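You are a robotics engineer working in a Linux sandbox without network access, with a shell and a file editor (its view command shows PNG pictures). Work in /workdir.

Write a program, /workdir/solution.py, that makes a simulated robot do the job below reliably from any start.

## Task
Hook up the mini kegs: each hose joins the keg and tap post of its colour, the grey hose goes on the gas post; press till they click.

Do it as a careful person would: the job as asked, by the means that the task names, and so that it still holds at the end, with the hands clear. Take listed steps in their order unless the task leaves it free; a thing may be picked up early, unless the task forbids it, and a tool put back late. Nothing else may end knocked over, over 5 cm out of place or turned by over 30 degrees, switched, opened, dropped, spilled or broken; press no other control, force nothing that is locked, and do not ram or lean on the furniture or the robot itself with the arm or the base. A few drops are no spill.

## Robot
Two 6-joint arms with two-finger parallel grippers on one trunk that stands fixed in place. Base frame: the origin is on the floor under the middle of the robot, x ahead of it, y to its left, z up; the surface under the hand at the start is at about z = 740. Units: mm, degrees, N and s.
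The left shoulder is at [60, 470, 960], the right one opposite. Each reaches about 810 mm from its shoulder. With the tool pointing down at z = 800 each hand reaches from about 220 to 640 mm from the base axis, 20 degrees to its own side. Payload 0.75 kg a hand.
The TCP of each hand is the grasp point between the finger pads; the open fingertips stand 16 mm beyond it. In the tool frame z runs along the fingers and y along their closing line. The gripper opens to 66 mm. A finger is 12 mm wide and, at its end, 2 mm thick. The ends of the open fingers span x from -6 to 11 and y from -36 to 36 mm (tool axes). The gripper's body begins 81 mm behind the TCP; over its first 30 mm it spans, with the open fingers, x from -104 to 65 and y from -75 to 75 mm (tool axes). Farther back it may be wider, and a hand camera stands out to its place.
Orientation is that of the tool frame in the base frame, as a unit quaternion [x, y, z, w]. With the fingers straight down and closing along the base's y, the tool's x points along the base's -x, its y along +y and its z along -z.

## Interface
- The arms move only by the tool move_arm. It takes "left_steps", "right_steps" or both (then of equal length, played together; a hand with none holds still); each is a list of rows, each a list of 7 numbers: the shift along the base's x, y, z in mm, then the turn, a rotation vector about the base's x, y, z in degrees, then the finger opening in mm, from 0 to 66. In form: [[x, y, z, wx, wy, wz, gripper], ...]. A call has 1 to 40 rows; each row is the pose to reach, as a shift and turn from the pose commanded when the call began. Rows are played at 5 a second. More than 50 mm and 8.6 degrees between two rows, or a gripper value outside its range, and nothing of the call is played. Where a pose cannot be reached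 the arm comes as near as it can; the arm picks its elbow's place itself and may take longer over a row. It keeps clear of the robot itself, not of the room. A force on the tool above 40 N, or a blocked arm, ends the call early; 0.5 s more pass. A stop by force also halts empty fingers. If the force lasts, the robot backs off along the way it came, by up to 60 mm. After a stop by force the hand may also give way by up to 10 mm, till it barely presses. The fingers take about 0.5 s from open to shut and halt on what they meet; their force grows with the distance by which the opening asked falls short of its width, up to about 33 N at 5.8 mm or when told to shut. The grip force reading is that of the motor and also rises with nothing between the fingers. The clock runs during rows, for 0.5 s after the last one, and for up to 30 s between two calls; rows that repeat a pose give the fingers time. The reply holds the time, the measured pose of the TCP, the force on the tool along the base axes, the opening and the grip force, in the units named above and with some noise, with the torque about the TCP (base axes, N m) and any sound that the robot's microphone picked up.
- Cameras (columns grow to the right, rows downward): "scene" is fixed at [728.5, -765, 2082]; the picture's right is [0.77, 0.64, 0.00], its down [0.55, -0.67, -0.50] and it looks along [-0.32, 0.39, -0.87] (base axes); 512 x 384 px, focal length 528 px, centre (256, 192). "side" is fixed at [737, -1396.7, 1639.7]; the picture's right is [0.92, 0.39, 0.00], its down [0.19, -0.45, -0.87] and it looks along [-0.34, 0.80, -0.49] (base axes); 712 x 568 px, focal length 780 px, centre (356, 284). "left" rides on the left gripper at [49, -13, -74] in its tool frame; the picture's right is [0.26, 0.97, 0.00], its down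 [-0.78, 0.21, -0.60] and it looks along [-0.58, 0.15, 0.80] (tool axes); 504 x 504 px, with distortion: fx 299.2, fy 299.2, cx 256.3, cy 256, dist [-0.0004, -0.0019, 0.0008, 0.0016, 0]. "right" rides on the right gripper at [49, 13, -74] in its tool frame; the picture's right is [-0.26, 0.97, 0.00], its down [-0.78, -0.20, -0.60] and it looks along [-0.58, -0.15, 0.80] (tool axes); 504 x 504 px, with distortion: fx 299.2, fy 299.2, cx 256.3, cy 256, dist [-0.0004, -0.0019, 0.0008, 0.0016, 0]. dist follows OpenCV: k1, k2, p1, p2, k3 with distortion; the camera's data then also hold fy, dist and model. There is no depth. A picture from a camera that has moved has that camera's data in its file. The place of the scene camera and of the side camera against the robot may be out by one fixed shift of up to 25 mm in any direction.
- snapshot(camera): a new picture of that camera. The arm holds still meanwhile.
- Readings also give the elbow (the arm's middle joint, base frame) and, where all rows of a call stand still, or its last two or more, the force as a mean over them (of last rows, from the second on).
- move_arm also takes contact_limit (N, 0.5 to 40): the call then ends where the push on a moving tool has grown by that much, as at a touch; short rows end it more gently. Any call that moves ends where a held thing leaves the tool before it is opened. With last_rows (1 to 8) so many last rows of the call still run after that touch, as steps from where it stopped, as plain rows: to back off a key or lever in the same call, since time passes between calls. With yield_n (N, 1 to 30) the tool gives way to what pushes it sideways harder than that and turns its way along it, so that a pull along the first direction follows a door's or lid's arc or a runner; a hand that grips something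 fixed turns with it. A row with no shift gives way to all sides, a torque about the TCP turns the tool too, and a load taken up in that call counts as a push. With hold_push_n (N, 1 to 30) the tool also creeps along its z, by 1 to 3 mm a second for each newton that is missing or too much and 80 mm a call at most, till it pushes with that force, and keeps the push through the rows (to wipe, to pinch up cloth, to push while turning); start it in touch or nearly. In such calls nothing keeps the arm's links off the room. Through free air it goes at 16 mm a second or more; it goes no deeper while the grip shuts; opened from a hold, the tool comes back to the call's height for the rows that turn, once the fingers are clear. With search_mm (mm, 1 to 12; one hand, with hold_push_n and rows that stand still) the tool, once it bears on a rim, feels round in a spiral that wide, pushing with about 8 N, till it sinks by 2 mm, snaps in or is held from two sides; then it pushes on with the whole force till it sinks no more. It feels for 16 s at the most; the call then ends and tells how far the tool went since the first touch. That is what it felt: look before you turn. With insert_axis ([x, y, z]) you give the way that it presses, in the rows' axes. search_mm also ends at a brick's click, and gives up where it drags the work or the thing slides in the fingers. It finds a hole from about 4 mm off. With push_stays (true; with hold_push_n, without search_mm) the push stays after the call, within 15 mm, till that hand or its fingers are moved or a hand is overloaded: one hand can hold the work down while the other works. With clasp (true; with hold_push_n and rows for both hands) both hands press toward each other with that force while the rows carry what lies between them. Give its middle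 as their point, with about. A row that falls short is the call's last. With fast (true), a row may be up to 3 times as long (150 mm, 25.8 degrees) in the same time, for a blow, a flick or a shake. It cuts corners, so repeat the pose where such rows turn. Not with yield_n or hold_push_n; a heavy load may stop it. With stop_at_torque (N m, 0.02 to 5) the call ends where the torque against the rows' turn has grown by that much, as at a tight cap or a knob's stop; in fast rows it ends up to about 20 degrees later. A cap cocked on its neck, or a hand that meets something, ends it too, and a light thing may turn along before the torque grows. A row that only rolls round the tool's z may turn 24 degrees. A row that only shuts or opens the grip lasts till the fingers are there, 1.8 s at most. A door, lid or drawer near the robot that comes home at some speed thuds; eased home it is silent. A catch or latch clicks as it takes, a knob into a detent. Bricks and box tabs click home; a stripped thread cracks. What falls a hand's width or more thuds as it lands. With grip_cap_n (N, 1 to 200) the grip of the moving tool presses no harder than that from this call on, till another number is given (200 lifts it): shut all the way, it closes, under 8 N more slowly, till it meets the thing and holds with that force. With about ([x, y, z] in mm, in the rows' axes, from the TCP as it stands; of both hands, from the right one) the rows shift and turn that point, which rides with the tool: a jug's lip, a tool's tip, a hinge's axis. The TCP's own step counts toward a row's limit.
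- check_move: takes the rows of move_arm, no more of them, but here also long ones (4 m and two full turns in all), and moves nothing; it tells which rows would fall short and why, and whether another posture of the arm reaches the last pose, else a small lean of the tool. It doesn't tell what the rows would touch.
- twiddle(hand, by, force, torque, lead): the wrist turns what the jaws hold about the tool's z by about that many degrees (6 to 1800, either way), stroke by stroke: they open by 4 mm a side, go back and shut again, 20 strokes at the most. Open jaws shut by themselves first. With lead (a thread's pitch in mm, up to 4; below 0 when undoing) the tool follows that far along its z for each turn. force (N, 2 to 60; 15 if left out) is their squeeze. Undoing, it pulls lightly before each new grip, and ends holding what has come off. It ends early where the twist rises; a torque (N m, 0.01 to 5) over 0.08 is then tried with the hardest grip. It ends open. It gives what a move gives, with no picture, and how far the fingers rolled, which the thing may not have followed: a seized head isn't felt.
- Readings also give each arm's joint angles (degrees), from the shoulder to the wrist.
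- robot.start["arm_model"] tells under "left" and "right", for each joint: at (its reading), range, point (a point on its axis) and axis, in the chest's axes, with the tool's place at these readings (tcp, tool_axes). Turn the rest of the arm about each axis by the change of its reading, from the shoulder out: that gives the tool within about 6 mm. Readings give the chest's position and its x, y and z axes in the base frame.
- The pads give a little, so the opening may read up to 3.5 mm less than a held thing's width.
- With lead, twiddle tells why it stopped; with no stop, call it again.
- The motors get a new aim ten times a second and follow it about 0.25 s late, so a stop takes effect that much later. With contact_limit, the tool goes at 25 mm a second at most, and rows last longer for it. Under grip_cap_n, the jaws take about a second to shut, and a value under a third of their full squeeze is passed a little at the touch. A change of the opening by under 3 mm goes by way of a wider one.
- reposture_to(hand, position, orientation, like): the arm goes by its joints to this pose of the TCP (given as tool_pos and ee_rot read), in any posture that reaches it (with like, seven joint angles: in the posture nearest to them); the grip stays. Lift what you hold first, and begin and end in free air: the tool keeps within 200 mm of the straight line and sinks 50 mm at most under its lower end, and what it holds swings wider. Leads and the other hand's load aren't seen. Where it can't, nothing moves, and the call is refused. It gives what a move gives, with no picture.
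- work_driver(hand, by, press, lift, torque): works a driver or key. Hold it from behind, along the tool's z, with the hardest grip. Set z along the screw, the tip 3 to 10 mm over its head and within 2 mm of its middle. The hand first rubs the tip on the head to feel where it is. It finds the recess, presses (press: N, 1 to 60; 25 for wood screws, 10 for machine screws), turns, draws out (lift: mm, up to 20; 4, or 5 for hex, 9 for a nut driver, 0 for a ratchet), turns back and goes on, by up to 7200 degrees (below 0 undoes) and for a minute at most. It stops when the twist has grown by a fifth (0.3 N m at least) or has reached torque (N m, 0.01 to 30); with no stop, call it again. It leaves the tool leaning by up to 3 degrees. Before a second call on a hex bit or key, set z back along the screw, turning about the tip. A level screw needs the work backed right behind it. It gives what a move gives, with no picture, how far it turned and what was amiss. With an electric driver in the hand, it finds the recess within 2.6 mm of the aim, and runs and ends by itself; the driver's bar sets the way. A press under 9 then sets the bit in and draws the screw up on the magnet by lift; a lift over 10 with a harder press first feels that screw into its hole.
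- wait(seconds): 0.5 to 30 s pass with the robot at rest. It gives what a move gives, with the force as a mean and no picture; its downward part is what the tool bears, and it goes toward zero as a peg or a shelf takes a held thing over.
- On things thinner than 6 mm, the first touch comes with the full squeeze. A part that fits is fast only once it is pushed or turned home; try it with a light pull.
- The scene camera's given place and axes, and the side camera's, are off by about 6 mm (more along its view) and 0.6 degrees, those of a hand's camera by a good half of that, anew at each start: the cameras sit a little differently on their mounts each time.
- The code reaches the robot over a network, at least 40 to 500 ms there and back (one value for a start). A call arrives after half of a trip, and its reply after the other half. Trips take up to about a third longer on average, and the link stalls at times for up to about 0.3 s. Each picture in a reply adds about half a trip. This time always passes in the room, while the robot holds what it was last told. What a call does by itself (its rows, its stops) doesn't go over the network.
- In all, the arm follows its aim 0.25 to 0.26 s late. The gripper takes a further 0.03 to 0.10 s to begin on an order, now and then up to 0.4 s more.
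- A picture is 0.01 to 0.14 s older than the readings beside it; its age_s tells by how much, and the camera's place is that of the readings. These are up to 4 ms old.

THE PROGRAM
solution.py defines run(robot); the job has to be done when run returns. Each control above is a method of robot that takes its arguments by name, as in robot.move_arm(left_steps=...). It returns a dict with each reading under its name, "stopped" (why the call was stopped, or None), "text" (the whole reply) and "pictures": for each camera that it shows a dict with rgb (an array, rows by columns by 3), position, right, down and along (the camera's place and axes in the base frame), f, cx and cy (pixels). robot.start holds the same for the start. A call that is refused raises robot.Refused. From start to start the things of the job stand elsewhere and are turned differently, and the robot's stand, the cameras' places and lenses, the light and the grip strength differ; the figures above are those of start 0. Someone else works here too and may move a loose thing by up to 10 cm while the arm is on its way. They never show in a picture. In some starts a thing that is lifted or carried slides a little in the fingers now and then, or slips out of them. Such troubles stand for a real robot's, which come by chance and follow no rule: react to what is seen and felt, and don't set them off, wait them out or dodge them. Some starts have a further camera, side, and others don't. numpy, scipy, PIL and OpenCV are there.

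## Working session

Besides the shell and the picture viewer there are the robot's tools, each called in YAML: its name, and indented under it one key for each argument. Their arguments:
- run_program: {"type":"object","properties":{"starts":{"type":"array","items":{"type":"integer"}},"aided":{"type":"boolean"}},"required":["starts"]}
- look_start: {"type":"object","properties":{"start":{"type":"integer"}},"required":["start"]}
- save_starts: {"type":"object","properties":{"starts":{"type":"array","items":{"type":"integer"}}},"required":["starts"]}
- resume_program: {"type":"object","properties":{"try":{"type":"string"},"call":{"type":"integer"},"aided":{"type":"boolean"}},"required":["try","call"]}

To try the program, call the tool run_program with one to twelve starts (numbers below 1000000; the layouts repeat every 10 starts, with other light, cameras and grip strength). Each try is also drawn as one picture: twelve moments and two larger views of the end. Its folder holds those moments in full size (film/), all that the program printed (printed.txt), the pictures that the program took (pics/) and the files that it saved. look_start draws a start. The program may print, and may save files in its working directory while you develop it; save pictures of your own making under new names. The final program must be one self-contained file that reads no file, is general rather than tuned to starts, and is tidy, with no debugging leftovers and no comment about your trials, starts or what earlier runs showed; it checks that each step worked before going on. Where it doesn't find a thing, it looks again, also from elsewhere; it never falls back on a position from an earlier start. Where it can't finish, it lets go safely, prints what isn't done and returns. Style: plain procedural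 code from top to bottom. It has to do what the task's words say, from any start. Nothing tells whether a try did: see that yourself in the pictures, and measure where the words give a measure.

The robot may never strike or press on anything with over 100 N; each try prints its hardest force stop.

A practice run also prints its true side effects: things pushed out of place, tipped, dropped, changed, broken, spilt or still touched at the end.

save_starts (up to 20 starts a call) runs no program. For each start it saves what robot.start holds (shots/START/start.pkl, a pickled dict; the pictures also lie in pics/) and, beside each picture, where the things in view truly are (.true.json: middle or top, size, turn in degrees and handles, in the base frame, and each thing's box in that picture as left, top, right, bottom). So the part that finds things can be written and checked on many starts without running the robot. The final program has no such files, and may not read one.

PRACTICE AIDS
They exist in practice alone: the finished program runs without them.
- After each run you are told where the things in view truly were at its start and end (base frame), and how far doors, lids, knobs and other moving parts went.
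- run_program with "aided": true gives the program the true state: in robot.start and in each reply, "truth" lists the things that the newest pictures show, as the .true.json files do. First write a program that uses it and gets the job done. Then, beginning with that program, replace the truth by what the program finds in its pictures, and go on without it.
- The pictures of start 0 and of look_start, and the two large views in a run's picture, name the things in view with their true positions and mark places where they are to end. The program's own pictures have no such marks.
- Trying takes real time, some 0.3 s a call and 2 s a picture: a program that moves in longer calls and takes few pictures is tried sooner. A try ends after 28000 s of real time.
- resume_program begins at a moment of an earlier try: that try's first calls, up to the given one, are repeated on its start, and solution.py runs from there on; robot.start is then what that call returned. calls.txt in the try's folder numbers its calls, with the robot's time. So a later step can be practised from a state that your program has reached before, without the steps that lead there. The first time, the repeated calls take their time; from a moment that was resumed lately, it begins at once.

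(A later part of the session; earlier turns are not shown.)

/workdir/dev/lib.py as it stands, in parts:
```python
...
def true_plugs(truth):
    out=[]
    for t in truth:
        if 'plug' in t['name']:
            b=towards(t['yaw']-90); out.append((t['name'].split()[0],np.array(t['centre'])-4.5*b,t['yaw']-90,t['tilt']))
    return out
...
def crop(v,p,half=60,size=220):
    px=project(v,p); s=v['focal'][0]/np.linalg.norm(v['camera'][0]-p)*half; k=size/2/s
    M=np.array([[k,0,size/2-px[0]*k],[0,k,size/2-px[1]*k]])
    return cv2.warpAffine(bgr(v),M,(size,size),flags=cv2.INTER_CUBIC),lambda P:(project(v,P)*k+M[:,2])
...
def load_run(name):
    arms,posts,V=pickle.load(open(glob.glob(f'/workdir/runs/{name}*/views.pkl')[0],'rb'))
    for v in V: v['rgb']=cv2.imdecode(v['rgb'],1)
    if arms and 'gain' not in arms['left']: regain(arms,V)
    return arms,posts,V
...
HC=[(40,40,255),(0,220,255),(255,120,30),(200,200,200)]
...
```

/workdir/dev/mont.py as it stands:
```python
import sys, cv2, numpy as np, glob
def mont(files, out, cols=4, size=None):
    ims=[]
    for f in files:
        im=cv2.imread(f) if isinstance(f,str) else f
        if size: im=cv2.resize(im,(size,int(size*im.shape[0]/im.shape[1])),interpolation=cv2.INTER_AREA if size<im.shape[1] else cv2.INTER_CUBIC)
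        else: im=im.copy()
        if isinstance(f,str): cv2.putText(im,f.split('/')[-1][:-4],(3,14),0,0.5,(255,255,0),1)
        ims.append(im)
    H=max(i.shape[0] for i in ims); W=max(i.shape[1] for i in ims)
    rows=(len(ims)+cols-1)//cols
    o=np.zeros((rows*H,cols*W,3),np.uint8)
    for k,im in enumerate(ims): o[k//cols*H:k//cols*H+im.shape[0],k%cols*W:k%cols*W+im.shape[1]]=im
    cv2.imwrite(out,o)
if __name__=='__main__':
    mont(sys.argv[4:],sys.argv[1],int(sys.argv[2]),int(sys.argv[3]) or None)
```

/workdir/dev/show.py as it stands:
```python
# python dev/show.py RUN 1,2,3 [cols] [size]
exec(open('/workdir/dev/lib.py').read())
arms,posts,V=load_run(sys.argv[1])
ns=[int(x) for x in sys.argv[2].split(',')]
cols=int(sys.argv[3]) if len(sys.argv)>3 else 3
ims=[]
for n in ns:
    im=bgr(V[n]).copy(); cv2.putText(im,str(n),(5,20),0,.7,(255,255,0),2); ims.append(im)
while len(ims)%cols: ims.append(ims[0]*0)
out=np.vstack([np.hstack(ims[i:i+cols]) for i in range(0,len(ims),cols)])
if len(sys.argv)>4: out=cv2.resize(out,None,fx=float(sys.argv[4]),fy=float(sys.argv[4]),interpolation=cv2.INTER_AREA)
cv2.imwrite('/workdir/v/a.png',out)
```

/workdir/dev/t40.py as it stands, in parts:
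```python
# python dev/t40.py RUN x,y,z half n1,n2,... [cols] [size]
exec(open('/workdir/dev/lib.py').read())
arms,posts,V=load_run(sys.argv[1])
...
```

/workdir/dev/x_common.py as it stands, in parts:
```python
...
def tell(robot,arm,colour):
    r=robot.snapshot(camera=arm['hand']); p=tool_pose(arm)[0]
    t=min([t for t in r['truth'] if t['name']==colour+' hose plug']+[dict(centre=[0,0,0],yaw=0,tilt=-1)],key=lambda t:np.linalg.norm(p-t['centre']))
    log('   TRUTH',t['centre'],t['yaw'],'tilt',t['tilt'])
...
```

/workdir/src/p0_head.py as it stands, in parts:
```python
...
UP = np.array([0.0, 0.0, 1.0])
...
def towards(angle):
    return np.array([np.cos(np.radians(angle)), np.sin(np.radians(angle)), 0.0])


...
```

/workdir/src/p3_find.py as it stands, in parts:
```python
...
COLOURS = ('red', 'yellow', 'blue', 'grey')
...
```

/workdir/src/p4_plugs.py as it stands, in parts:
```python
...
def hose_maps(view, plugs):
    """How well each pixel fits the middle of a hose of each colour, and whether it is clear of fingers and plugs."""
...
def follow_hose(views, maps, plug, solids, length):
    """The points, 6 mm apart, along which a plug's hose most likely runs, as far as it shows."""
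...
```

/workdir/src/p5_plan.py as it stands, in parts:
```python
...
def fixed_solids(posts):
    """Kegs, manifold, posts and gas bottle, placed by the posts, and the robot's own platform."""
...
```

```bash
cd /workdir && cat src/p0_head.py | sed -n 1,62p && cat src/p4_plugs.py
```

```text
"""Hook up the mini kegs: press each hose's plugs onto the posts of its colour.

Units are mm, degrees and N. A pose is a pair (position, rotation matrix) in the base frame.
"Read" poses are what the motors report; "true" poses are corrected by the calibration.
"""
import cv2
import numpy as np
from scipy.spatial.transform import Rotation

HANDS = ('left', 'right')
UP = np.array([0.0, 0.0, 1.0])
TABLE = 740.0


# ---------------------------------------------------------------- geometry

def unit(v):
    return v / np.linalg.norm(v, axis=-1, keepdims=True)


def wrap(angle):
    return (angle + 180.0) % 360.0 - 180.0


def ramp(value, low, high):
    return np.clip((value - low) / (high - low), 0, 1)


def heading(v):
    return np.degrees(np.arctan2(v[1], v[0]))


def towards(angle):
    return np.array([np.cos(np.radians(angle)), np.sin(np.radians(angle)), 0.0])


def angle_between(a, b):
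    return np.degrees(np.arccos(np.clip(unit(a) @ unit(b), -1, 1)))


def rot_z(angle):
    c, s = np.cos(np.radians(angle)), np.sin(np.radians(angle))
    return np.array([[c, -s, 0], [s, c, 0], [0, 0, 1]])


def rot_y(angle):
    c, s = np.cos(np.radians(angle)), np.sin(np.radians(angle))
    return np.array([[c, 0, s], [0, 1, 0], [-s, 0, c]])


def turn(vector):
    return cv2.Rodrigues(np.radians(np.asarray(vector, float)))[0]


def turn_vector(matrix):
    return Rotation.from_matrix(matrix).as_rotvec(degrees=True)


def leaning(azimuth, lean):
    """Tool axes with the fingers pointing down and, by `lean`, towards `azimuth`."""
    return rot_z(azimuth) @ rot_y(180.0 - lean)


def part_pattern(part):
    """Where a coloured part of a plug, and the rim around it, show when seen from 0, 10 ... 180 degrees off its axis."""
    u, v = np.meshgrid(*[np.linspace(-1.6, 1.6, 65) * part[2]] * 2, indexing='ij')
    middle, patterns = (part[0] + part[1]) / 2, []
    for angle in np.radians(np.arange(0, 181, 10)):
        label = np.zeros(u.shape)
        for foot, top, radius in (COLLAR, BODY, CAP)[::1 if angle < np.pi / 2 else -1]:
            bulge = np.sqrt(np.maximum(radius ** 2 - v ** 2, 0)) * abs(np.cos(angle))
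            label[(np.abs(v) < radius) & (u > (foot - middle) * np.sin(angle) - bulge)
                  & (u < (top - middle) * np.sin(angle) + bulge)] = radius
        own = (label == part[2]).astype(np.float32)
        rim = cv2.dilate(own, disc(17)) * np.isin(label, (0, BODY[2]))
        patterns.append([cv2.resize(layer, (13, 13), interpolation=cv2.INTER_AREA).ravel() for layer in (own, rim)])
    return np.stack([u[2::5, 2::5].ravel(), v[2::5, 2::5].ravel()], 1).astype(np.float32), np.array(patterns)


PATTERNS = {part: part_pattern(part) for part in (COLLAR, CAP)}


def plug_scores(views, colour, places, axes):
    """How well plugs of a colour at these places and with these axes explain the pictures, up to 1."""
    total, weights = 0.0, 0.0
    for part, (spots, patterns) in PATTERNS.items():
        middles = places + axes * (part[0] + part[1]) / 2
        for view in views:
            sight = view['camera'][0] - middles
            distance = np.linalg.norm(sight, axis=1, keepdims=True)
            sideways = unit(np.cross(sight, axes) + 1e-6)
            steps = np.stack([np.cross(sideways, sight / distance), sideways], 1)
            centre = project(view, middles)[:, None].astype(np.float32)
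            pixels = centre + spots @ (project(view, middles[:, None] + steps).astype(np.float32) - centre)
            maps, clear = colour_maps(view)
            angle = np.degrees(np.arccos(np.clip(np.sum(sight / distance * axes, 1), -1, 1)))
            pattern = patterns[np.rint(angle / 10).astype(int)]
            fit = np.einsum('nkp,np->nk', pattern, sample(maps[COLOURS.index(colour)], pixels))
            seen = np.einsum('nkp,np->nk', pattern, sample(clear, pixels))
            weight = np.sqrt(seen[:, 0]) * part[2] * np.minimum(1.5, 280 / distance[:, 0])
            total = total + weight * (fit[:, 0] / (seen[:, 0] + 0.5) - fit[:, 1] / (seen[:, 1] + 0.5))
            weights = weights + weight
    return total / (weights + 15)


def hunt(score, places, axes, shift, tip):
    """The best of these plug poses, improved by random steps that begin with the size of `shift` and `tip`."""
    dice = np.random.default_rng(0)
    for size in (1.0, 0.7, 0.45, 0.25):
        best = np.argsort(-score(places, axes))[np.arange(96) % 6]
        steps = dice.normal(size=(2, 96, 3)) * size * (np.arange(96) >= 6)[:, None]
        middles = places[best] + 22 * axes[best] + steps[0] * shift
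        axes = unit(axes[best] + steps[1] * np.radians(tip))
        places = middles - 22 * axes
    scores = score(places, axes)
    return places[np.argmax(scores)], axes[np.argmax(scores)], scores.max()


def fit_plug(views, colour, place, axis, spread, reach=3.0, barb=None):
    """Fit a plug by its cap and its collar. From near by, its barb is given, and the cap's mirrored foot is left out."""
    def hiders(view, place, axis, part):
        faces_cap = (view['camera'][0] - place - axis * part[1]) @ axis > 0
        solids = [rims(place, axis, BODY, 0.7)] if faces_cap == (part is COLLAR) else []
        if barb is not None and part is CAP and faces_cap:
            solids.append(rims(place, axis, (BARB_HEIGHT, CAP[0], CAP[2] - 0.2)))
        if barb is not None and part is COLLAR and barb @ (view['camera'][0] - place) > 0:
            solids.append(rims(place + BARB_HEIGHT * axis, barb, (BODY[2], 42, 5.5)))
        return solids

    return fit_outlines(views, colour, place, axis, [CAP, COLLAR], hiders, spread, reach)


def underside(places, axes):
    """The height of the lowest point of plugs."""
    lean = np.linalg.norm(axes[..., :2], axis=-1)
    return places[..., 2] + np.minimum(-COLLAR[2] * lean, BODY[1] * axes[..., 2] - BODY[2] * lean)


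def find_barb(views, colour, place, axis):
    """The direction of a plug's barb, a bright and streaky stem at which the hose begins, and how sure it is."""
    first, second = across(axis)
    angles = np.radians(np.arange(0, 360, 4.0))[:, None]
    ways = np.cos(angles) * first + np.sin(angles) * second
    stems = place + axis * BARB_HEIGHT + ways[:, None] * np.array([17, 21, 25, 29, 32, 38, 40])[:, None]
    offsets = np.array([-7, -3.6, -2.4, -1.2, 0, 1.2, 2.4, 3.6, 7])[:, None]
    total, weights = 0.0, 0.2
    for view in views:
        sight = view['camera'][0] - stems[:, 0]
        pixels = project(view, stems[:, :, None] + unit(np.cross(sight, ways))[:, None, None] * offsets)
        maps, clear = colour_maps(view)
        light = np.log(sample(view['rgb'], pixels[:, :5]) + 10.0)
        white = light.min(3).mean(1)
        cues = [ramp(white[:, 2:7].max(1) - white[:, [0, 8]].max(1), 0, 0.8),
                ramp(np.abs(np.diff(light.mean((1, 3))[:, 1:8], 2)).mean(1), 0, 0.25),
                sample(maps[COLOURS.index(colour)], pixels[:, 5:, 3:6]).mean((1, 2)),
                sample(maps[:3].max(0), pixels[:, :5, 3:6]).mean((1, 2))]
        weight = sample(clear, pixels[..., 4, :]).min(1) * np.minimum(2, 280 / np.linalg.norm(sight, axis=1)) ** 2
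        total, weights = total + weight * np.array(cues), weights + weight
    bright, streaky, hose, coloured = total / weights
    scores = (bright + 0.05) * (streaky + 0.05) * (hose + 0.5) * (1.1 - coloured)
    scores *= ramp(stems[:, 4, 2], TABLE - 6, TABLE) + 1e-3
    best = np.argmax(scores)
    return unit((np.maximum(scores - 0.6 * scores[best], 0) * (ways @ ways[best] > 0.9)) @ ways), scores[best]


def middle(plug):
    return plug['place'] + 22 * plug['axis']


def gap(plug, other):
    return np.linalg.norm(middle(plug) - middle(other))


def plug_near(views, colour, spot, solids):
    """The plug that fits best near a patch of its colour, which may be its cap or its collar."""
    views = [view for view in seeing(views, spot, 480) if clearance(np.linspace(spot, view['camera'][0], 40), solids) > 0]
    views = sorted(views, key=lambda view: np.linalg.norm(view['camera'][0] - spot))[:4]
    if not views:
        return None
    axes = np.array([rot_z(azimuth) @ rot_y(tilt) @ UP for tilt in (3, 22, 45, 70, 92) for azimuth in range(0, 360, 20)] * 2)
    places = spot - axes * np.repeat([44, 6.5], len(axes) // 2)[:, None]
    places[:, 2] += np.maximum(TABLE - underside(places, axes), 0 if spot[2] > TABLE + 50 else -100)

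    def score(places, axes):
        height = underside(places, axes) - TABLE
        return plug_scores(views, colour, places, axes) - 0.1 * ramp(height, 6, 25) - 0.4 * ramp(height, -2, -15)

    place, axis, likeness = hunt(score, places, axes, 4.0, 10.0)
    if likeness < 0.2:
        return None
    place, axis, quality = fit_plug(views, colour, place, axis, (5, 5, 5, 12, 12))
    barb, sure = find_barb(views, colour, place, axis)
    merit = likeness * quality * (0.7 + 0.3 * ramp(sure, 0.03, 0.2)) * ramp(place[0], 200, 240)
    merit *= 0.6 if len(views) < 2 else 1.0
    return dict(colour=colour, place=place, axis=axis, barb=barb, views=views, merit=merit)


def find_plugs(views, wanted, solids, y_range=(-640, 640)):
    """The loose plugs in some views, at most as many of each colour as `wanted` says."""
    grids = np.array([level_grid((210, 660), y_range, TABLE + height, 2.5) for height in (16, 44)])
    spots = np.array([round_spots(level_colours(views, grid), -5, 9, 2.5) for grid in grids])
    plugs = []
    for colour, count in wanted.items():
        left, found, tries = spots[..., COLOURS.index(colour)], [], 0
        while left.max() > 0.08 and tries < count + 4 and sum(plug['merit'] > 0.35 for plug in found) < count:
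            spot = grids[np.unravel_index(np.argmax(left), left.shape)].astype(float)
            left[np.linalg.norm(grids - spot, axis=-1) < 20] = 0
            if clearance(spot[None], solids) < 4:
                continue
            plug, tries = plug_near(views, colour, spot, solids), tries + 1
            if plug and plug['merit'] > 0.13 and clearance(middle(plug)[None], solids) > 4:
                if all(plug['merit'] > other['merit'] or gap(plug, other) > 30 for other in found):
                    found = [other for other in found if gap(plug, other) > 30] + [plug]
                if plug['merit'] > 0.35:
                    left[np.linalg.norm(grids - middle(plug), axis=-1) < 36] = 0
        plugs += sorted(found, key=lambda plug: -plug['merit'])[:count]
    return plugs


def plug_on(views, colour, post):
    """The plug that stands on a post, or None if the views show none."""
    place, axis, likeness = hunt(lambda places, axes: plug_scores(views, colour, places, axes),
                                 np.tile(post + 2 * UP, (6, 1)), np.tile(UP, (6, 1)), 2.0, 2.0)
    place, axis, quality = fit_plug(views, colour, place, axis, (2, 2, 4, 3, 3))
    plug = dict(colour=colour, place=place, axis=axis, barb=find_barb(views, colour, place, axis)[0], views=views, merit=likeness * quality)
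    return plug if plug['merit'] > 0.12 else None


def swung(held, place, axis):
    """A held plug at a new place and with a new axis; its barb turns along."""
    barb = turn(np.degrees(np.cross(held['axis'], axis))) @ held['barb']
    return dict(held, place=place, axis=axis, barb=unit(barb - (barb @ axis) * axis))


def fit_in_hand(view, held):
    """Where a plug that may have slid or swung sits between the fingers, in the tool frame; None if not seen."""
    (place, axes), camera = view['tool'], view['camera']
    maps = np.array([cv2.morphologyEx(layer, cv2.MORPH_OPEN, disc(5)) for layer in colour_maps(view)[0]])
    views = [dict(view, maps=maps, camera=(axes.T @ (camera[0] - place), axes.T @ camera[1]))]
    swings = [rot_y(angle) for angle in range(-120, 121, 10) for _ in range(9)]
    slides = np.tile(np.arange(-16, 17, 4), len(swings) // 9)
    places = np.array([PAD + swing @ (held['place'] + slide * held['axis'] - PAD) for swing, slide in zip(swings, slides)])

    def score(places, axes):
        slid = np.linalg.norm(places + axes * ((PAD - held['place']) @ held['axis']) - PAD, axis=1)
        return plug_scores(views, held['colour'], places, axes) + 0.1 * ramp(axes @ held['axis'], 0, 1) - 0.02 * slid

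    place, axis, _ = hunt(score, places, swings @ held['axis'], np.array([3.5, 0.7, 3.5]), np.array([6, 2, 6]))
    fits = [fit_plug(views, held['colour'], held['place'], held['axis'], (1.5, 1, 1.5, 1.5, 2), 1.5, held['barb']),
            fit_plug(views, held['colour'], place, axis, (5, 2, 5, 5, 8), 3.0, swung(held, place, axis)['barb'])]
    places, axes, qualities = map(np.array, zip(*fits))
    best = np.argmax(qualities + score(places, axes) + [0.2, 0])
    return dict(swung(held, places[best], axes[best]), quality=qualities[best]) if qualities[best] > 0.35 else None


# ---------------------------------------------------------------- finding hoses

def hose_maps(view, plugs):
    """How well each pixel fits the middle of a hose of each colour, and whether it is clear of fingers and plugs."""
    maps, clear = colour_maps(view)
    maps, clear = cv2.merge(list(maps)), clear.copy()
    for plug in plugs:
        for part in (COLLAR, BODY, CAP) if project(view, plug['place']).min() > -100 else ():
            cv2.fillConvexPoly(clear, cv2.convexHull(project(view, rims(plug['place'], plug['axis'], part, 0.5)).astype(np.int32)), 0)
    wide = cv2.morphologyEx(cv2.morphologyEx(maps, cv2.MORPH_CLOSE, np.ones((3, 3))), cv2.MORPH_OPEN, disc(19))
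    thin = cv2.dilate(maps * (1 - cv2.dilate(wide, disc(3))) * clear[..., None], disc(3))
    return np.minimum(1.15 * cv2.GaussianBlur(thin, (0, 0), 1.5), 1) * clear[..., None], clear


def hose_scores(views, maps, points):
    """How well the views agree on a hose of each colour at some points; one view alone counts for less."""
    votes, voters = 0.0, 0.0
    for view, (fit, clear) in zip(views, maps):
        pixels = project(view, points.astype(np.float32), [part.astype(np.float32) for part in view['camera']])
        votes, voters = votes + sample(fit, pixels), voters + sample(clear, pixels)
    return (votes + 0.25 * np.maximum(2 - voters, 0)[..., None]) / np.maximum(voters, 2)[..., None]


def follow_hose(views, maps, plug, solids, length):
    """The points, 6 mm apart, along which a plug's hose most likely runs, as far as it shows."""
    paths = (plug['place'] + BARB_HEIGHT * plug['axis'] + 34 * plug['barb'])[None, None]
    dice, ways, totals = np.random.default_rng(0), plug['barb'][None], np.zeros((1, 1))
    for count in range(int(length / 6)):
        parents, limber = np.arange(1500) % len(paths), 1.0 if count > 5 else 3.0
        tips = paths[parents, -1] + 6 * unit(ways[parents] + limber * dice.normal(size=(1500, 3)) * dice.uniform(0.03, 0.5, (1500, 1)))
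        tips[:, 2] = np.maximum(tips[:, 2], TABLE + 3)
        steps = unit(tips - paths[parents, -1])
        gain = hose_scores(views, maps, tips)[:, COLOURS.index(plug['colour'])] ** 2 - (clearances(tips, solids) < 0)
        gain -= 0.3 + 3 * (1 - np.sum(steps * ways[parents], 1)) / limber ** 2
        gain -= np.any(np.linalg.norm(paths[parents, :-4] - tips[:, None], axis=2) < 8, axis=1)
        order = np.argsort(-totals[parents, -1] - gain)
        best = order[np.sort(np.unique(np.rint(np.c_[tips / 2.5, steps * 2.5][order]), axis=0, return_index=True)[1])[:300]]
        paths = np.concatenate([paths[parents[best]], tips[best, None]], 1)
        ways, totals = steps[best], np.c_[totals[parents[best]], totals[parents[best], -1] + gain[best]]
        if totals[0, -1] < totals[0].max() - 4:
            break
    return paths[0, :np.argmax(totals[0]) + 1]


def hose_cloud(views, maps, spot, solids):
    """Points on all hoses around a spot."""
    grid = np.array([level_grid((spot[0] - 60, spot[0] + 60), (spot[1] - 60, spot[1] + 60), height, 3.0)
                     for height in np.arange(max(spot[2] - 36, TABLE - 3), spot[2] + 50, 3.0)])
    scores = hose_scores(views, maps, grid)
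    points = grid[2:-2][np.minimum(scores[:-4], scores[4:]).max(-1) > 0.72]
    return points[clearances(points, solids) > 4]


def bearings(plug, points):
    """How far a line of points has gone round a plug from its barb, counted on through whole turns."""
    offsets = points - plug['place']
    return np.degrees(np.unwrap(np.arctan2(offsets @ np.cross(plug['axis'], plug['barb']), offsets @ plug['barb'])))
```

```bash
cd /workdir && cat src/p3_find.py | sed -n 1,175p; grep -n "PAD\|def finger_corners" -A0 src/p2_calib.py
```

```text
# ---------------------------------------------------------------- finding posts and plugs

COLOURS = ('red', 'yellow', 'blue', 'grey')
# Parts as (foot, top, radius) along the axis: a plug from its mouth, a post from the top of its ring.
COLLAR, BODY, CAP = (0.0, 13.0, 14.2), (13.0, 42.5, 11.5), (42.5, 45.0, 9.0)
RING, NIPPLE = (-4.0, 0.0, 13.0), (0.0, 20.0, 6.6)
BARB_HEIGHT = 32.0
PAD = np.array([3.0, 0.0, 10.0])  # where the fingers bear best, in the tool frame


def colour_maps(view):
    """How well each pixel fits each of the COLOURS, and whether it is clear of the fingers."""
    if 'maps' not in view:
        raw = cv2.GaussianBlur(view['rgb'].astype(np.float32), (0, 0), 0.6)
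        rgb, bleached = raw * view['gain'].astype(np.float32), ramp(raw[..., 0], 240, 253)
        hue, saturation, value = cv2.split(cv2.cvtColor(rgb / 255, cv2.COLOR_RGB2HSV))
        warm, golden = cv2.split(-np.diff(np.log(rgb + 4), axis=2))
        lit = ramp(value, 0.12, 0.22)
        red = ramp(np.abs(wrap(hue - 355)), 24, 14) * ramp(saturation, 0.2, 0.38) * lit
        blue = ramp(np.abs(hue - 219), 26, 15) * ramp(saturation, 0.13, 0.27) * lit
        yellow = ramp(golden - 1.6 * warm, 0.06, 0.18) * ramp(golden - 0.2 * bleached, 0.22, 0.38) * ramp(warm, -0.15, -0.05) * lit
        grey = ramp(saturation, 0.28, 0.14) * ramp(value, 0.26, 0.38) * ramp(value, 0.85, 0.73) * (1 - blue) * (1 - red)
        clear = np.ones(hue.shape, np.uint8)
        for side in (-1, 1):
            corners = project(view, finger_corners(side, view['opening'], 70).reshape(8, 3) @ view['tool'][1].T + view['tool'][0])
            cv2.fillConvexPoly(clear, cv2.convexHull(corners.astype(np.int32)), 0)
        clear = cv2.erode(clear, np.ones((7, 7)), borderValue=0)
        view['maps'] = np.array([red, yellow, blue, grey], np.float32) * clear
        view['clear'] = clear.astype(np.float32)
    return view['maps'], view['clear']


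def disc(width):
    return cv2.getStructuringElement(cv2.MORPH_ELLIPSE, (width, width))


def annulus(inner, outer, step):
    reach = np.arange(-int(outer / step) - 1, int(outer / step) + 2) * step
    radius = np.hypot(*np.meshgrid(reach, reach))
    shape = ramp(outer - radius, -step / 2, step / 2) * ramp(radius - inner, -step / 2, step / 2)
    return (shape / shape.sum()).astype(np.float32)


def level_colours(views, grid):
    """Mean colour fit at the points of a level grid, over the views that look down on them."""
    total, weights = 0.0, 0.15
    for view in views:
        maps, clear = colour_maps(view)
        pixels, sight = project(view, grid), view['camera'][0] - grid
        distance = np.linalg.norm(sight, axis=-1)
        weight = (ramp(sight[..., 2] / distance, 0.35, 0.8) * np.minimum(1, 280 / distance) ** 2).astype(np.float32)
        total = total + sample(cv2.merge(list(maps)), pixels) * weight[..., None]
        weights = weights + sample(clear, pixels) * weight
    return total / weights[..., None]


def round_spots(layers, inner, outer, step):
    """How much each place looks like a filled ring of these radii with nothing of its colour around it."""
    return (cv2.filter2D(layers, -1, annulus(inner, outer, step))
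            - cv2.filter2D(layers, -1, annulus(outer + 2.5, outer + 7, step)))


def across(axis):
    x, y, z = axis
    first = unit(np.array([y, -x, 0] if abs(z) < 0.7 else [0, z, -y]))
    return first, np.array([[0, -z, y], [z, 0, -x], [-y, x, 0]]) @ first


def rims(place, axis, part, margin=0.0):
    """Points on both end circles of a cylindrical part."""
    first, second = across(axis)
    angles = np.linspace(0, 2 * np.pi, 60, endpoint=False)[:, None]
    circle = (part[2] + margin) * (np.cos(angles) * first + np.sin(angles) * second)
    return np.concatenate([place + axis * part[0] + circle, place + axis * part[1] + circle])


def outline_edges(view, colour, place, axis, part, hiders, reach):
    """Outward normals of a coloured part's outline, and how far along each the picture has its edge."""
    angles = np.linspace(0, 2 * np.pi, 48, endpoint=False)
    normals = np.stack([np.cos(angles), np.sin(angles)], 1)
    corners = project(view, rims(place, axis, part))
    points = corners[np.argmax(normals @ corners.T, 1)]
    steps = np.arange(-reach - 3, reach + 3.1, 0.5)
    lines = points[:, None] + normals[:, None] * steps[:, None]
    maps, clear = colour_maps(view)
    usable = sample(clear, lines)[:, [len(steps) // 2 - 6, len(steps) // 2 + 6]].min(1) > 0.99
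    for hider in hiders:
        hull = cv2.convexHull(project(view, hider).astype(np.float32))
        usable &= np.array([cv2.pointPolygonTest(hull, tuple(map(float, p)), False) < 0 for p in points])
    sideways = normals[:, None, ::-1] * [1, -1]
    profile = sum(sample(view['rgb'], lines + k * sideways).astype(float) for k in (-1, 0, 1)) / 3
    fit = sample(maps[COLOURS.index(colour)], lines)
    slope = np.linalg.norm(profile[:, 8:-4] - profile[:, 4:-8], axis=2)
    drop = np.maximum(fit[:, 1:-11], fit[:, 3:-9]) * (1.08 - np.minimum(fit[:, 11:-1], fit[:, 9:-3]))
    peak = np.zeros(slope.shape, bool)
    peak[:, 1:-1] = (slope[:, 1:-1] >= slope[:, :-2]) & (slope[:, 1:-1] > slope[:, 2:])
    merit = peak * np.minimum(slope, 45) * drop * np.exp(-0.5 * (steps[6:-6] / reach) ** 2)
    best, row = np.clip(np.argmax(merit, 1), 1, slope.shape[1] - 2), np.arange(len(points))
    before, at, after = slope[row, best - 1], slope[row, best], slope[row, best + 1]
    offset = steps[6:-6][best] + 0.25 * (before - after) / np.minimum(before - 2 * at + after, -1e-6)
    found = usable & (merit[row, best] > 5)
    return normals[found], (np.sum(normals * points, 1) + offset)[found], usable.sum()


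def fit_outlines(views, colour, place, axis, parts, hiders, spread, reach=4.0):
    """Move and tip a round thing till the outlines of its coloured parts lie on the pictures' edges.

    `spread` says how far it may be off (three shifts, two tilts), `hiders(view, place, axis, part)` gives the
    solids that may cover a part. Returns its place, its axis and the share of the visible outline that fits.
    """
    first, second = across(axis)
    values, edges = np.zeros(5), []

    def moved(trial):
        tipped = unit(axis + np.radians(trial[3]) * first + np.radians(trial[4]) * second)
        return place + trial[:3] + 22 * (axis - tipped), tipped

    def residuals(trial):
        corners = {part: rims(*moved(trial), part) for part in parts}
        return np.concatenate([np.zeros(1)] + [(np.max(normals @ project(view, corners[part]).T, 1) - seen) / max(1, zoom / 2)
                                               for view, part, zoom, normals, seen, _ in edges])

    for width in (reach, reach / 2, 0.8, 0.5):
        now, edges = moved(values), []
        for view in views:
            zoom = view['focal'][0] / np.linalg.norm(now[0] - view['camera'][0])
            edges += [(view, part, zoom, *outline_edges(view, colour, *now, part, hiders(view, *now, part), round(1.5 + width * zoom)))
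                      for part in parts]
        values = robust_fit(residuals, np.zeros(5), np.array(spread) / 3, [2 + 2 * width, 1 + width, 0.5 + width / 2], values)
    visible = sum(edge[-1] for edge in edges)
    return *moved(values), (np.sum(np.abs(residuals(values)) < 1.5) - 1) / max(visible, 20)


def seeing(views, point, farthest=420.0):
    """The views that show a point clear of the fingers, from near enough."""
    return [view for view in views if np.linalg.norm(view['camera'][0] - point) < farthest
            and sample(colour_maps(view)[1], project(view, point[None]))[0] > 0.9]


def fit_post(views, colour, place, spread=(6, 6, 6), reach=4.0, covers=()):
    place, _, quality = fit_outlines(seeing(views, place), colour, place, UP, [RING],
                                     lambda view, p, a, part: [rims(p, a, NIPPLE, 1.0), *covers], (*spread, 1e-3, 1e-3), reach)
    return place, quality


def find_posts(views):
    """The top middle of each post's ring, by (kind, colour). All posts stand in one row; the kegs' are the high ones."""
    heights = np.arange(TABLE + 58, TABLE + 200, 4.0)
    grids = np.array([level_grid((440, 660), (-560, 560), height, 2.5) for height in heights])
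    spots = np.array([round_spots(level_colours(views, grid), 6, 13, 2.5) for grid in grids])
    posts = {}
    for kind, colours in (('keg', ('red', 'blue', 'yellow')), ('tap', ('red', 'blue', 'yellow', 'grey'))):
        for colour in colours:
            zone = (grids[..., 2] > TABLE + 130) == (kind == 'keg')
            for (other, _), place in posts.items():
                zone &= np.linalg.norm(grids[..., :2] - place[:2], axis=-1) > 40
                zone &= (np.abs(grids[..., 2] - place[2]) < 10) | (other != kind)
            if len(posts) > 1:
                first, second = list(posts.values())[:2]
                zone &= np.abs((grids - first) @ unit(np.cross(second - first, UP))) < 12
                zone &= np.min([np.abs(grids[..., 1] - place[1]) for place in posts.values()], axis=0) < 240
            left = spots[..., COLOURS.index(colour)] * zone
            for _ in range(4):
                spot, likeness = grids[np.unravel_index(np.argmax(left), left.shape)].astype(float), left.max()
                place, quality = fit_post(views, colour, spot)
                if likeness > 0.1 and quality > 0.35:
                    posts[kind, colour] = place
                    break
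                left[np.linalg.norm(grids - spot, axis=-1) < 20] = 0
    return posts
118:def finger_corners(side, opening, length):
```

```bash
cd /workdir && sed -n 112,132p src/p2_calib.py; python dev/show.py 025_start131 49,50,57,86,87,66 3 0.8
```

```text
        weighted = slope.T / (1 + (base / scale) ** 2)
        values -= np.linalg.solve(weighted @ slope + np.diag(spread ** -2.0),
                                  weighted @ base + (values - guess) / spread ** 2)
    return values


def finger_corners(side, opening, length):
    """Corners of a finger's end in the tool frame: [tip, back][far inner, near inner, near outer, far outer]."""
    corners = np.array([[(-1.7 - 0.349 * back, 0.1 + 0.094 * back, 16 - back), (8.2 + 0.199 * back, 0.1 + 0.094 * back, 16 - back),
                         (8.2 + 0.199 * back, 1.85 + 0.444 * back, 16 - back), (-1.7 - 0.349 * back, 1.85 + 0.444 * back, 16 - back)]
                        for back in (0, length)])
    return (corners + [0, opening / 2, 0]) * [1, side, 1]


def finger_lines(arm, view, error):
    """The six straight edges of the fingers' outline in the picture: a point, the run and the normal of each."""
    corners = np.array([finger_corners(side, view['opening'], 30) for side in (-1, 1)])
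    ends = project(view, corners[:, [[0, 1], [0, 0], [0, 1]], [[2, 2], [0, 1], [0, 0]]].reshape(6, 2, 3),
                   (arm['mount'][0] + error[9:], turn(error[6:9]) @ arm['mount'][1]))
    run = ends[:, 1:] - ends[:, :1]
    return ends[:, :1], run, unit(run[..., ::-1] * [1, -1])
```

View /workdir/v/a.png

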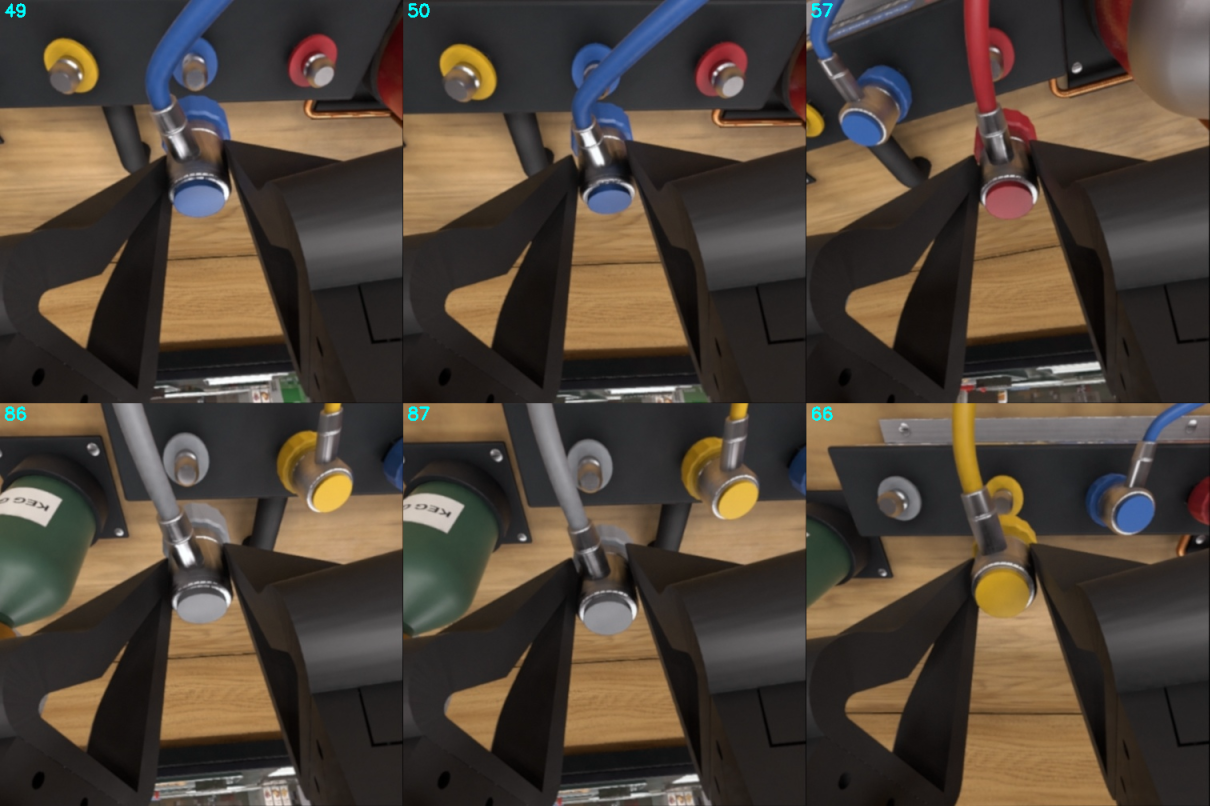

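```bash
cd /workdir && cat > dev/t42.py <<'EOF'
exec(open('/workdir/dev/lib.py').read())
arms,posts,V=load_run(sys.argv[1])
ims=[]
for n in [int(x) for x in sys.argv[2].split(',')]:
    v=V[n]; t=[x for x in v['truth'] if x['name']==sys.argv[3]+' hose plug']
    t=min(t,key=lambda x:float(sys.argv[4])*x['centre'][1])
    im,f=crop(v,np.array(t['centre']),float(sys.argv[5]) if len(sys.argv)>5 else 50,310); cv2.putText(im,'%d t%d'%(n,t['tilt']),(5,20),0,.7,(255,255,0),2); ims.append(im)
while len(ims)%4: ims.append(ims[0]*0)
cv2.imwrite('/workdir/v/a.png',np.vstack([np.hstack(ims[i:i+4]) for i in range(0,len(ims),4)]))
EOF
python dev/t42.py 024 35,45,79,80,81,82,180,181,182,183,184,186,245,247,272,274 red 1
```

```text
(no output)
```

View /workdir/v/a.png

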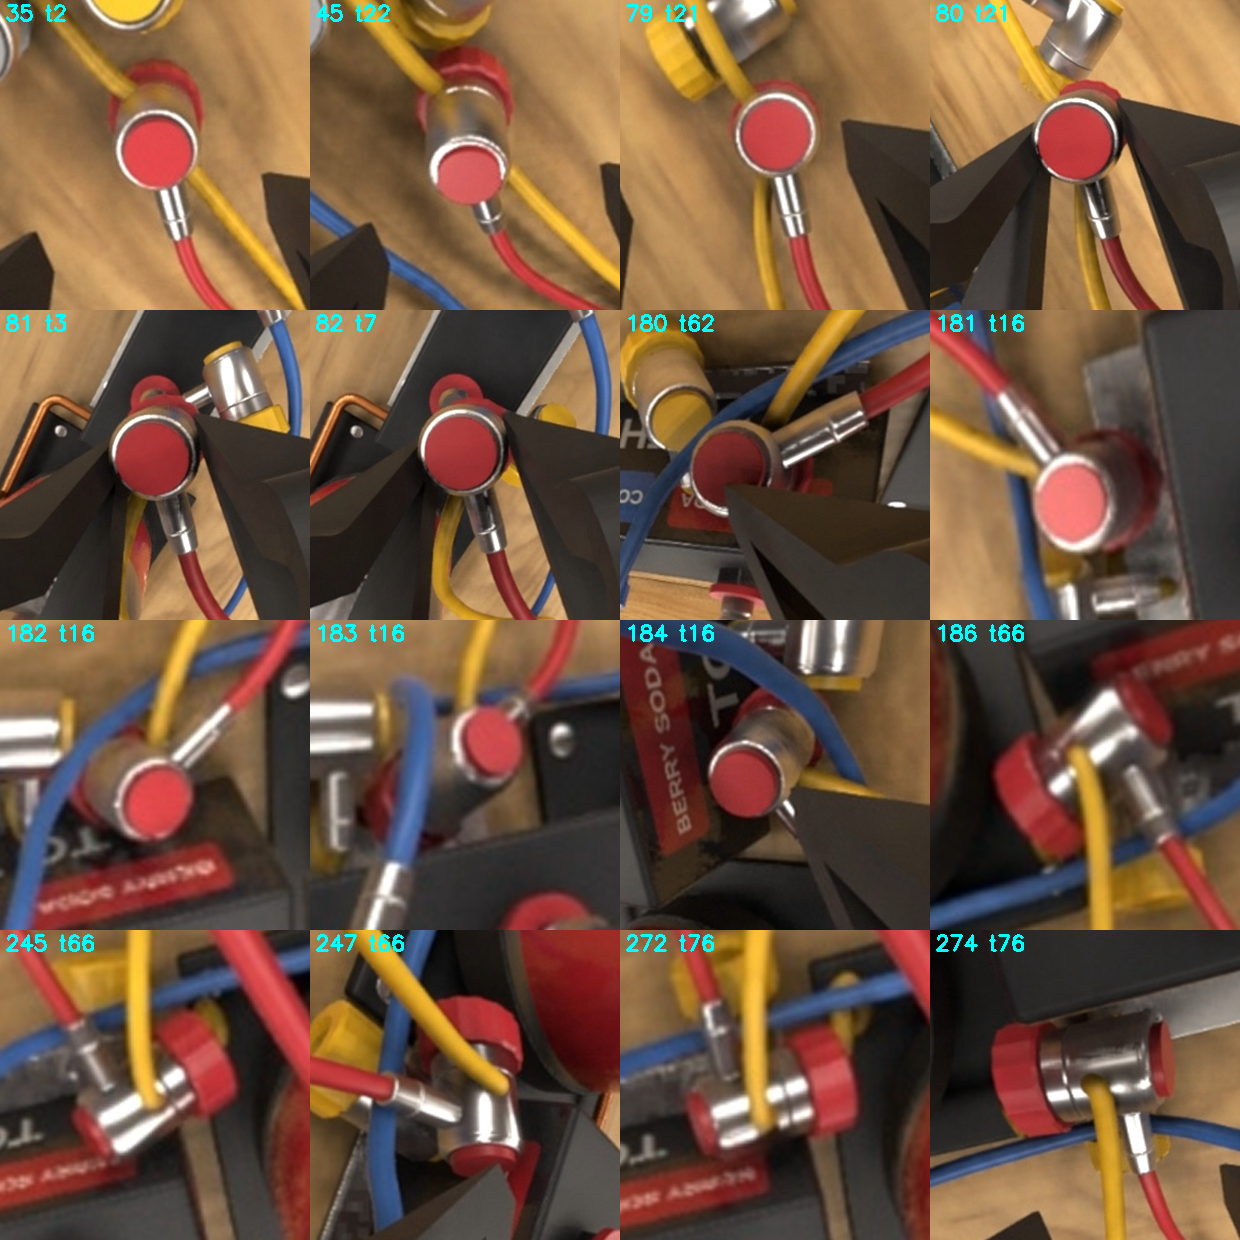

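```bash
cd /workdir && sed -n 150,202p src/p2_calib.py; grep -B1 SEARCHED runs/025_start13[12]/dbg.txt | cut -c1-100; python dev/show.py 025_start131 91,93,95,97,99,101,103,105,107 3 0.8
```

```text
        error = robust_fit(residuals, np.zeros(12), spread, [3 * reach, reach, reach / 2], error)
    return error if np.median(np.abs(residuals(error))) < 1.5 else None


def colour_gain(views):
    """The factors that give the table's wood its usual colour in a camera's pictures."""
    wood = np.concatenate([sample(view['rgb'], project(view, level_grid((240, 430), (-500, 500), TABLE, 9))).reshape(-1, 3) for view in views])
    gain = WOOD / np.median(wood[wood[:, 0] > 0.5 * np.percentile(wood[:, 0], 90)], axis=0)
    return np.clip(gain, 0.7 * gain[1], 1.4 * gain[1])


def calibrate(arms, views):
    """Fit both arms' joint offsets and camera mounts so that all views agree on the table's grain."""
    features = [grain_features(view) for view in views]
    pairs = [(a, b, match_grain(features[a], features[b])) for a in range(len(views)) for b in range(a)]
    pairs = [pair for pair in pairs if pair[2] is not None]
    if any(sum(views[a]['hand'] == views[b]['hand'] == hand for a, b, _ in pairs) < 8 for hand in HANDS):
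        return False

    def residuals(values):
        errors = dict(zip(HANDS, values.reshape(2, 12)))
        cameras = [camera_pose(arms[view['hand']], view, errors[view['hand']])[1] for view in views]
        return np.concatenate([project(views[b], on_level(views[a], seen[0], TABLE, cameras[a]), cameras[b]) - seen[1]
                               for a, b, seen in pairs]).ravel()

    mounts = [fit_mount(arms[hand], [view for view in views if view['hand'] == hand]) for hand in HANDS]
    if any(mount is None for mount in mounts):
        return False
    spread = np.tile([0.7, 0.5, 0.5, 3, 3, 3, 0.02, 0.02, 0.02, 0.05, 0.05, 0.05], 2)
    values = robust_fit(residuals, np.concatenate(mounts), spread, [100, 40, 15, 6, 3, 1.5, 1, 1])
    for hand, error in zip(HANDS, values.reshape(2, 12)):
        arms[hand]['error'] = error
        arms[hand]['gain'] = colour_gain([view for view in views if view['hand'] == hand])
    for view in views:
        place_view(arms[view['hand']], view)
    return np.median(np.abs(residuals(values))) < 1.0


def mirrored(arm, x, y, z, azimuth, lean):
    side = np.sign(arm['shoulder'][1])
    return np.array([x, side * y, z], float), leaning(side * azimuth, lean)


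def survey(robot, arms):
    """Pictures of the whole table by both hands, which keep out of step so as to stay apart."""
    views = []
    for k in range(len(SURVEY)):
        spots = dict(left=SURVEY[k], right=SURVEY[(k + 4) % len(SURVEY)])
        play(robot, arms, {hand: by_joints(arm, [joints_for(arm, mirrored(arm, *spots[hand]))]) for hand, arm in arms.items()})
        views += [look(robot, arm) for arm in arms.values()]
    return views

runs/025_start131/dbg.txt- 758  stock 2.4s [108, 109, 110]  | all 0
runs/025_start131/dbg.txt: 758 SEARCHED
--
runs/025_start131/dbg.txt- 894  stock 2.1s [141, 142, 143]  | all 0
runs/025_start131/dbg.txt: 894 SEARCHED
--
runs/025_start131/dbg.txt-1027  stock 1.9s [174, 175, 176]  | all 0
runs/025_start131/dbg.txt:1027 SEARCHED
--
runs/025_start132/dbg.txt-1115  stock 2.7s [150, 151, 152] gre[ 403 -360  762] t1 b12 m0.46 | all 1
runs/025_start132/dbg.txt:1115 SEARCHED
--
runs/025_start132/dbg.txt-1334  stock 3.1s [194, 195, 196]  | all 0
runs/025_start132/dbg.txt:1334 SEARCHED
--
runs/025_start132/dbg.txt-1479  stock 2.3s [228, 229, 230]  | all 0
runs/025_start132/dbg.txt:1479 SEARCHED
```

View /workdir/v/a.png

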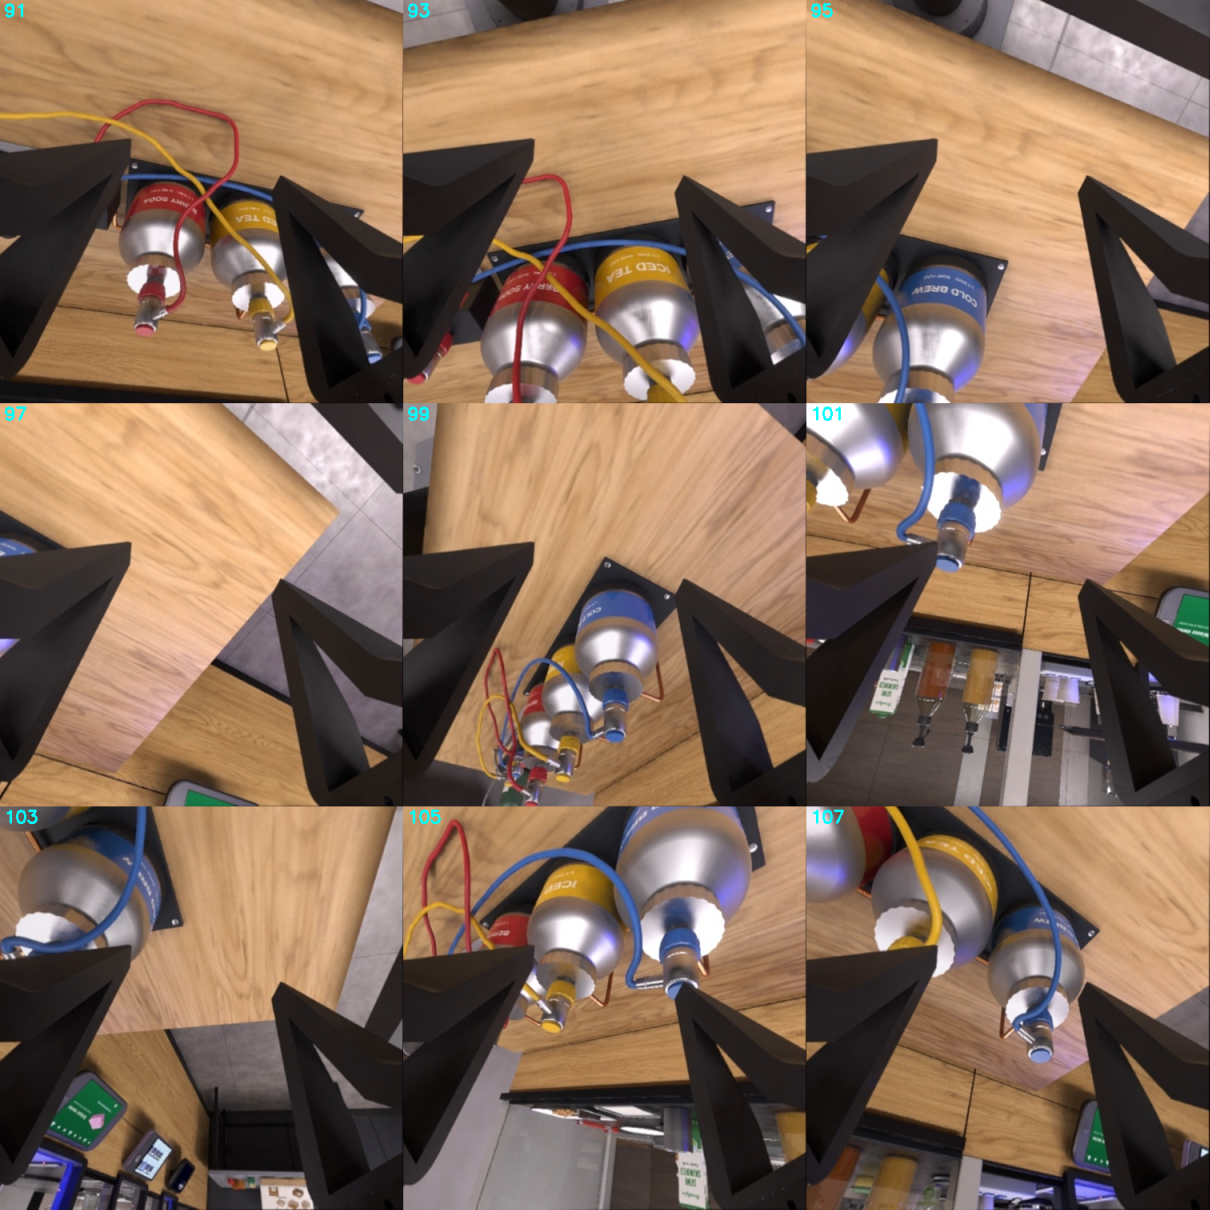

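```bash
cd /workdir && grep -B1 SEARCHED runs/025_start13[36]/dbg.txt runs/024*/dbg.txt | grep stock | cut -c1-70; cat > dev/t43.py <<'EOF'
exec(open('/workdir/dev/lib.py').read())
ims=[]
for spec in sys.argv[1:]:
    run,last=spec.split(':'); last=int(last)
    arms,posts,V=load_run(run); views=V[last-19:last+1]; fixed=fixed_solids(posts)
    tr={}
    for v in views:
        for x in v['truth']:
            if 'plug' in x['name']: tr[x['name'],tuple(np.round(np.array(x['centre'])/15))]=x
    T=list(tr.values())
    plugs=[dict(colour=c,place=p-22*UP,axis=UP,barb=towards(y)) for c,p,y,t in true_plugs(T) if t<15]
    t0=time.time(); maps=[hose_maps(v,plugs) for v in views]; out=[]
    top=np.zeros((450,800,3),np.uint8)+60; f=lambda P:np.stack([400-P[...,1]*.8,520-P[...,0]*.8+40],-1)
    for k,p in posts.items(): cv2.circle(top,tuple(f(p).astype(int)),5,HC[COLOURS.index(k[1])],1)
    for x in T: cv2.circle(top,tuple(f(np.array(x['centre'])).astype(int)),11,HC[COLOURS.index(x['name'].split()[0])],1)
    for p in plugs:
        h=follow_hose(views,maps,p,fixed,600); out.append('%s%s n%d'%(p['colour'],p['place'][:2].astype(int),len(h)))
        cv2.polylines(top,[f(h).astype(np.int32)],False,HC[COLOURS.index(p['colour'])],1,cv2.LINE_AA); cv2.circle(top,tuple(f(h[-1]).astype(int)),3,HC[COLOURS.index(p['colour'])],-1)
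    print(spec,'%.1fs'%(time.time()-t0),out); cv2.putText(top,spec,(5,20),0,.6,(255,255,255),1); ims.append(top[50:400])
while len(ims)%2: ims.append(ims[0]*0)
cv2.imwrite('/workdir/v/a.png',np.vstack([np.hstack(ims[i:i+2]) for i in range(0,len(ims),2)]))
EOF
python dev/t43.py 025_start131:110 025_start132:152 024:105 024:166 025_start133:19 025_start136:19
```

```text
runs/025_start133/dbg.txt- 577  stock 2.8s [87, 88, 89] red[ 481 -219 
runs/025_start133/dbg.txt- 958  stock 2.6s [144, 145, 146]  | all 0
runs/025_start136/dbg.txt- 734  stock 2.8s [101, 102, 103] yel[305 286
runs/024_start120/dbg.txt- 656  stock 3.3s [103, 104, 105] red[318 250
runs/024_start120/dbg.txt-1100  stock 3.8s [164, 165, 166] yel[ 420 -2
runs/024_start120/dbg.txt-1295  stock 3.3s [205, 206, 207] red[ 440 -1
runs/024_start120/dbg.txt-1442  stock 3.7s [241, 242, 243] red[ 439 -1
runs/024_start120/dbg.txt-1548  stock 3.8s [268, 269, 270] red[ 439 -1
025_start131:110 14.2s ['yellow[534 139] n100', 'yellow[ 534 -259] n101', 'red[534   9] n101', 'red[ 534 -120] n101', 'blue[535 270] n100', 'blue[ 534 -190] n101']
025_start132:152 12.3s ['yellow[535 188] n100', 'yellow[ 534 -210] n101', 'red[533  60] n100', 'blue[534 319] n99', 'blue[ 535 -140] n98', 'grey[ 406 -359] n34']
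024:105 10.3s ['yellow[300 218] n85', 'red[317 250] n66', 'blue[485 219] n97', 'blue[ 484 -239] n101', 'grey[ 350 -459] n10']
024:166 9.8s ['yellow[485  89] n101', 'red[484 -39] n69', 'blue[485 219] n101', 'blue[ 484 -239] n101', 'grey[ 484 -379] n20']
025_start133:19 15.4s ['yellow[308 181] n101', 'yellow[ 309 -378] n101', 'red[309 345] n101', 'red[ 464 -206] n101', 'blue[353 289] n97', 'blue[ 449 -252] n101', 'grey[ 455 -303] n58']
025_start136:19 12.7s ['yellow[308 282] n101', 'yellow[ 358 -250] n101', 'red[409 373] n100', 'red[ 420 -130] n100', 'blue[427 281] n101', 'blue[ 424 -277] n99', 'grey[ 301 -253] n57']
```

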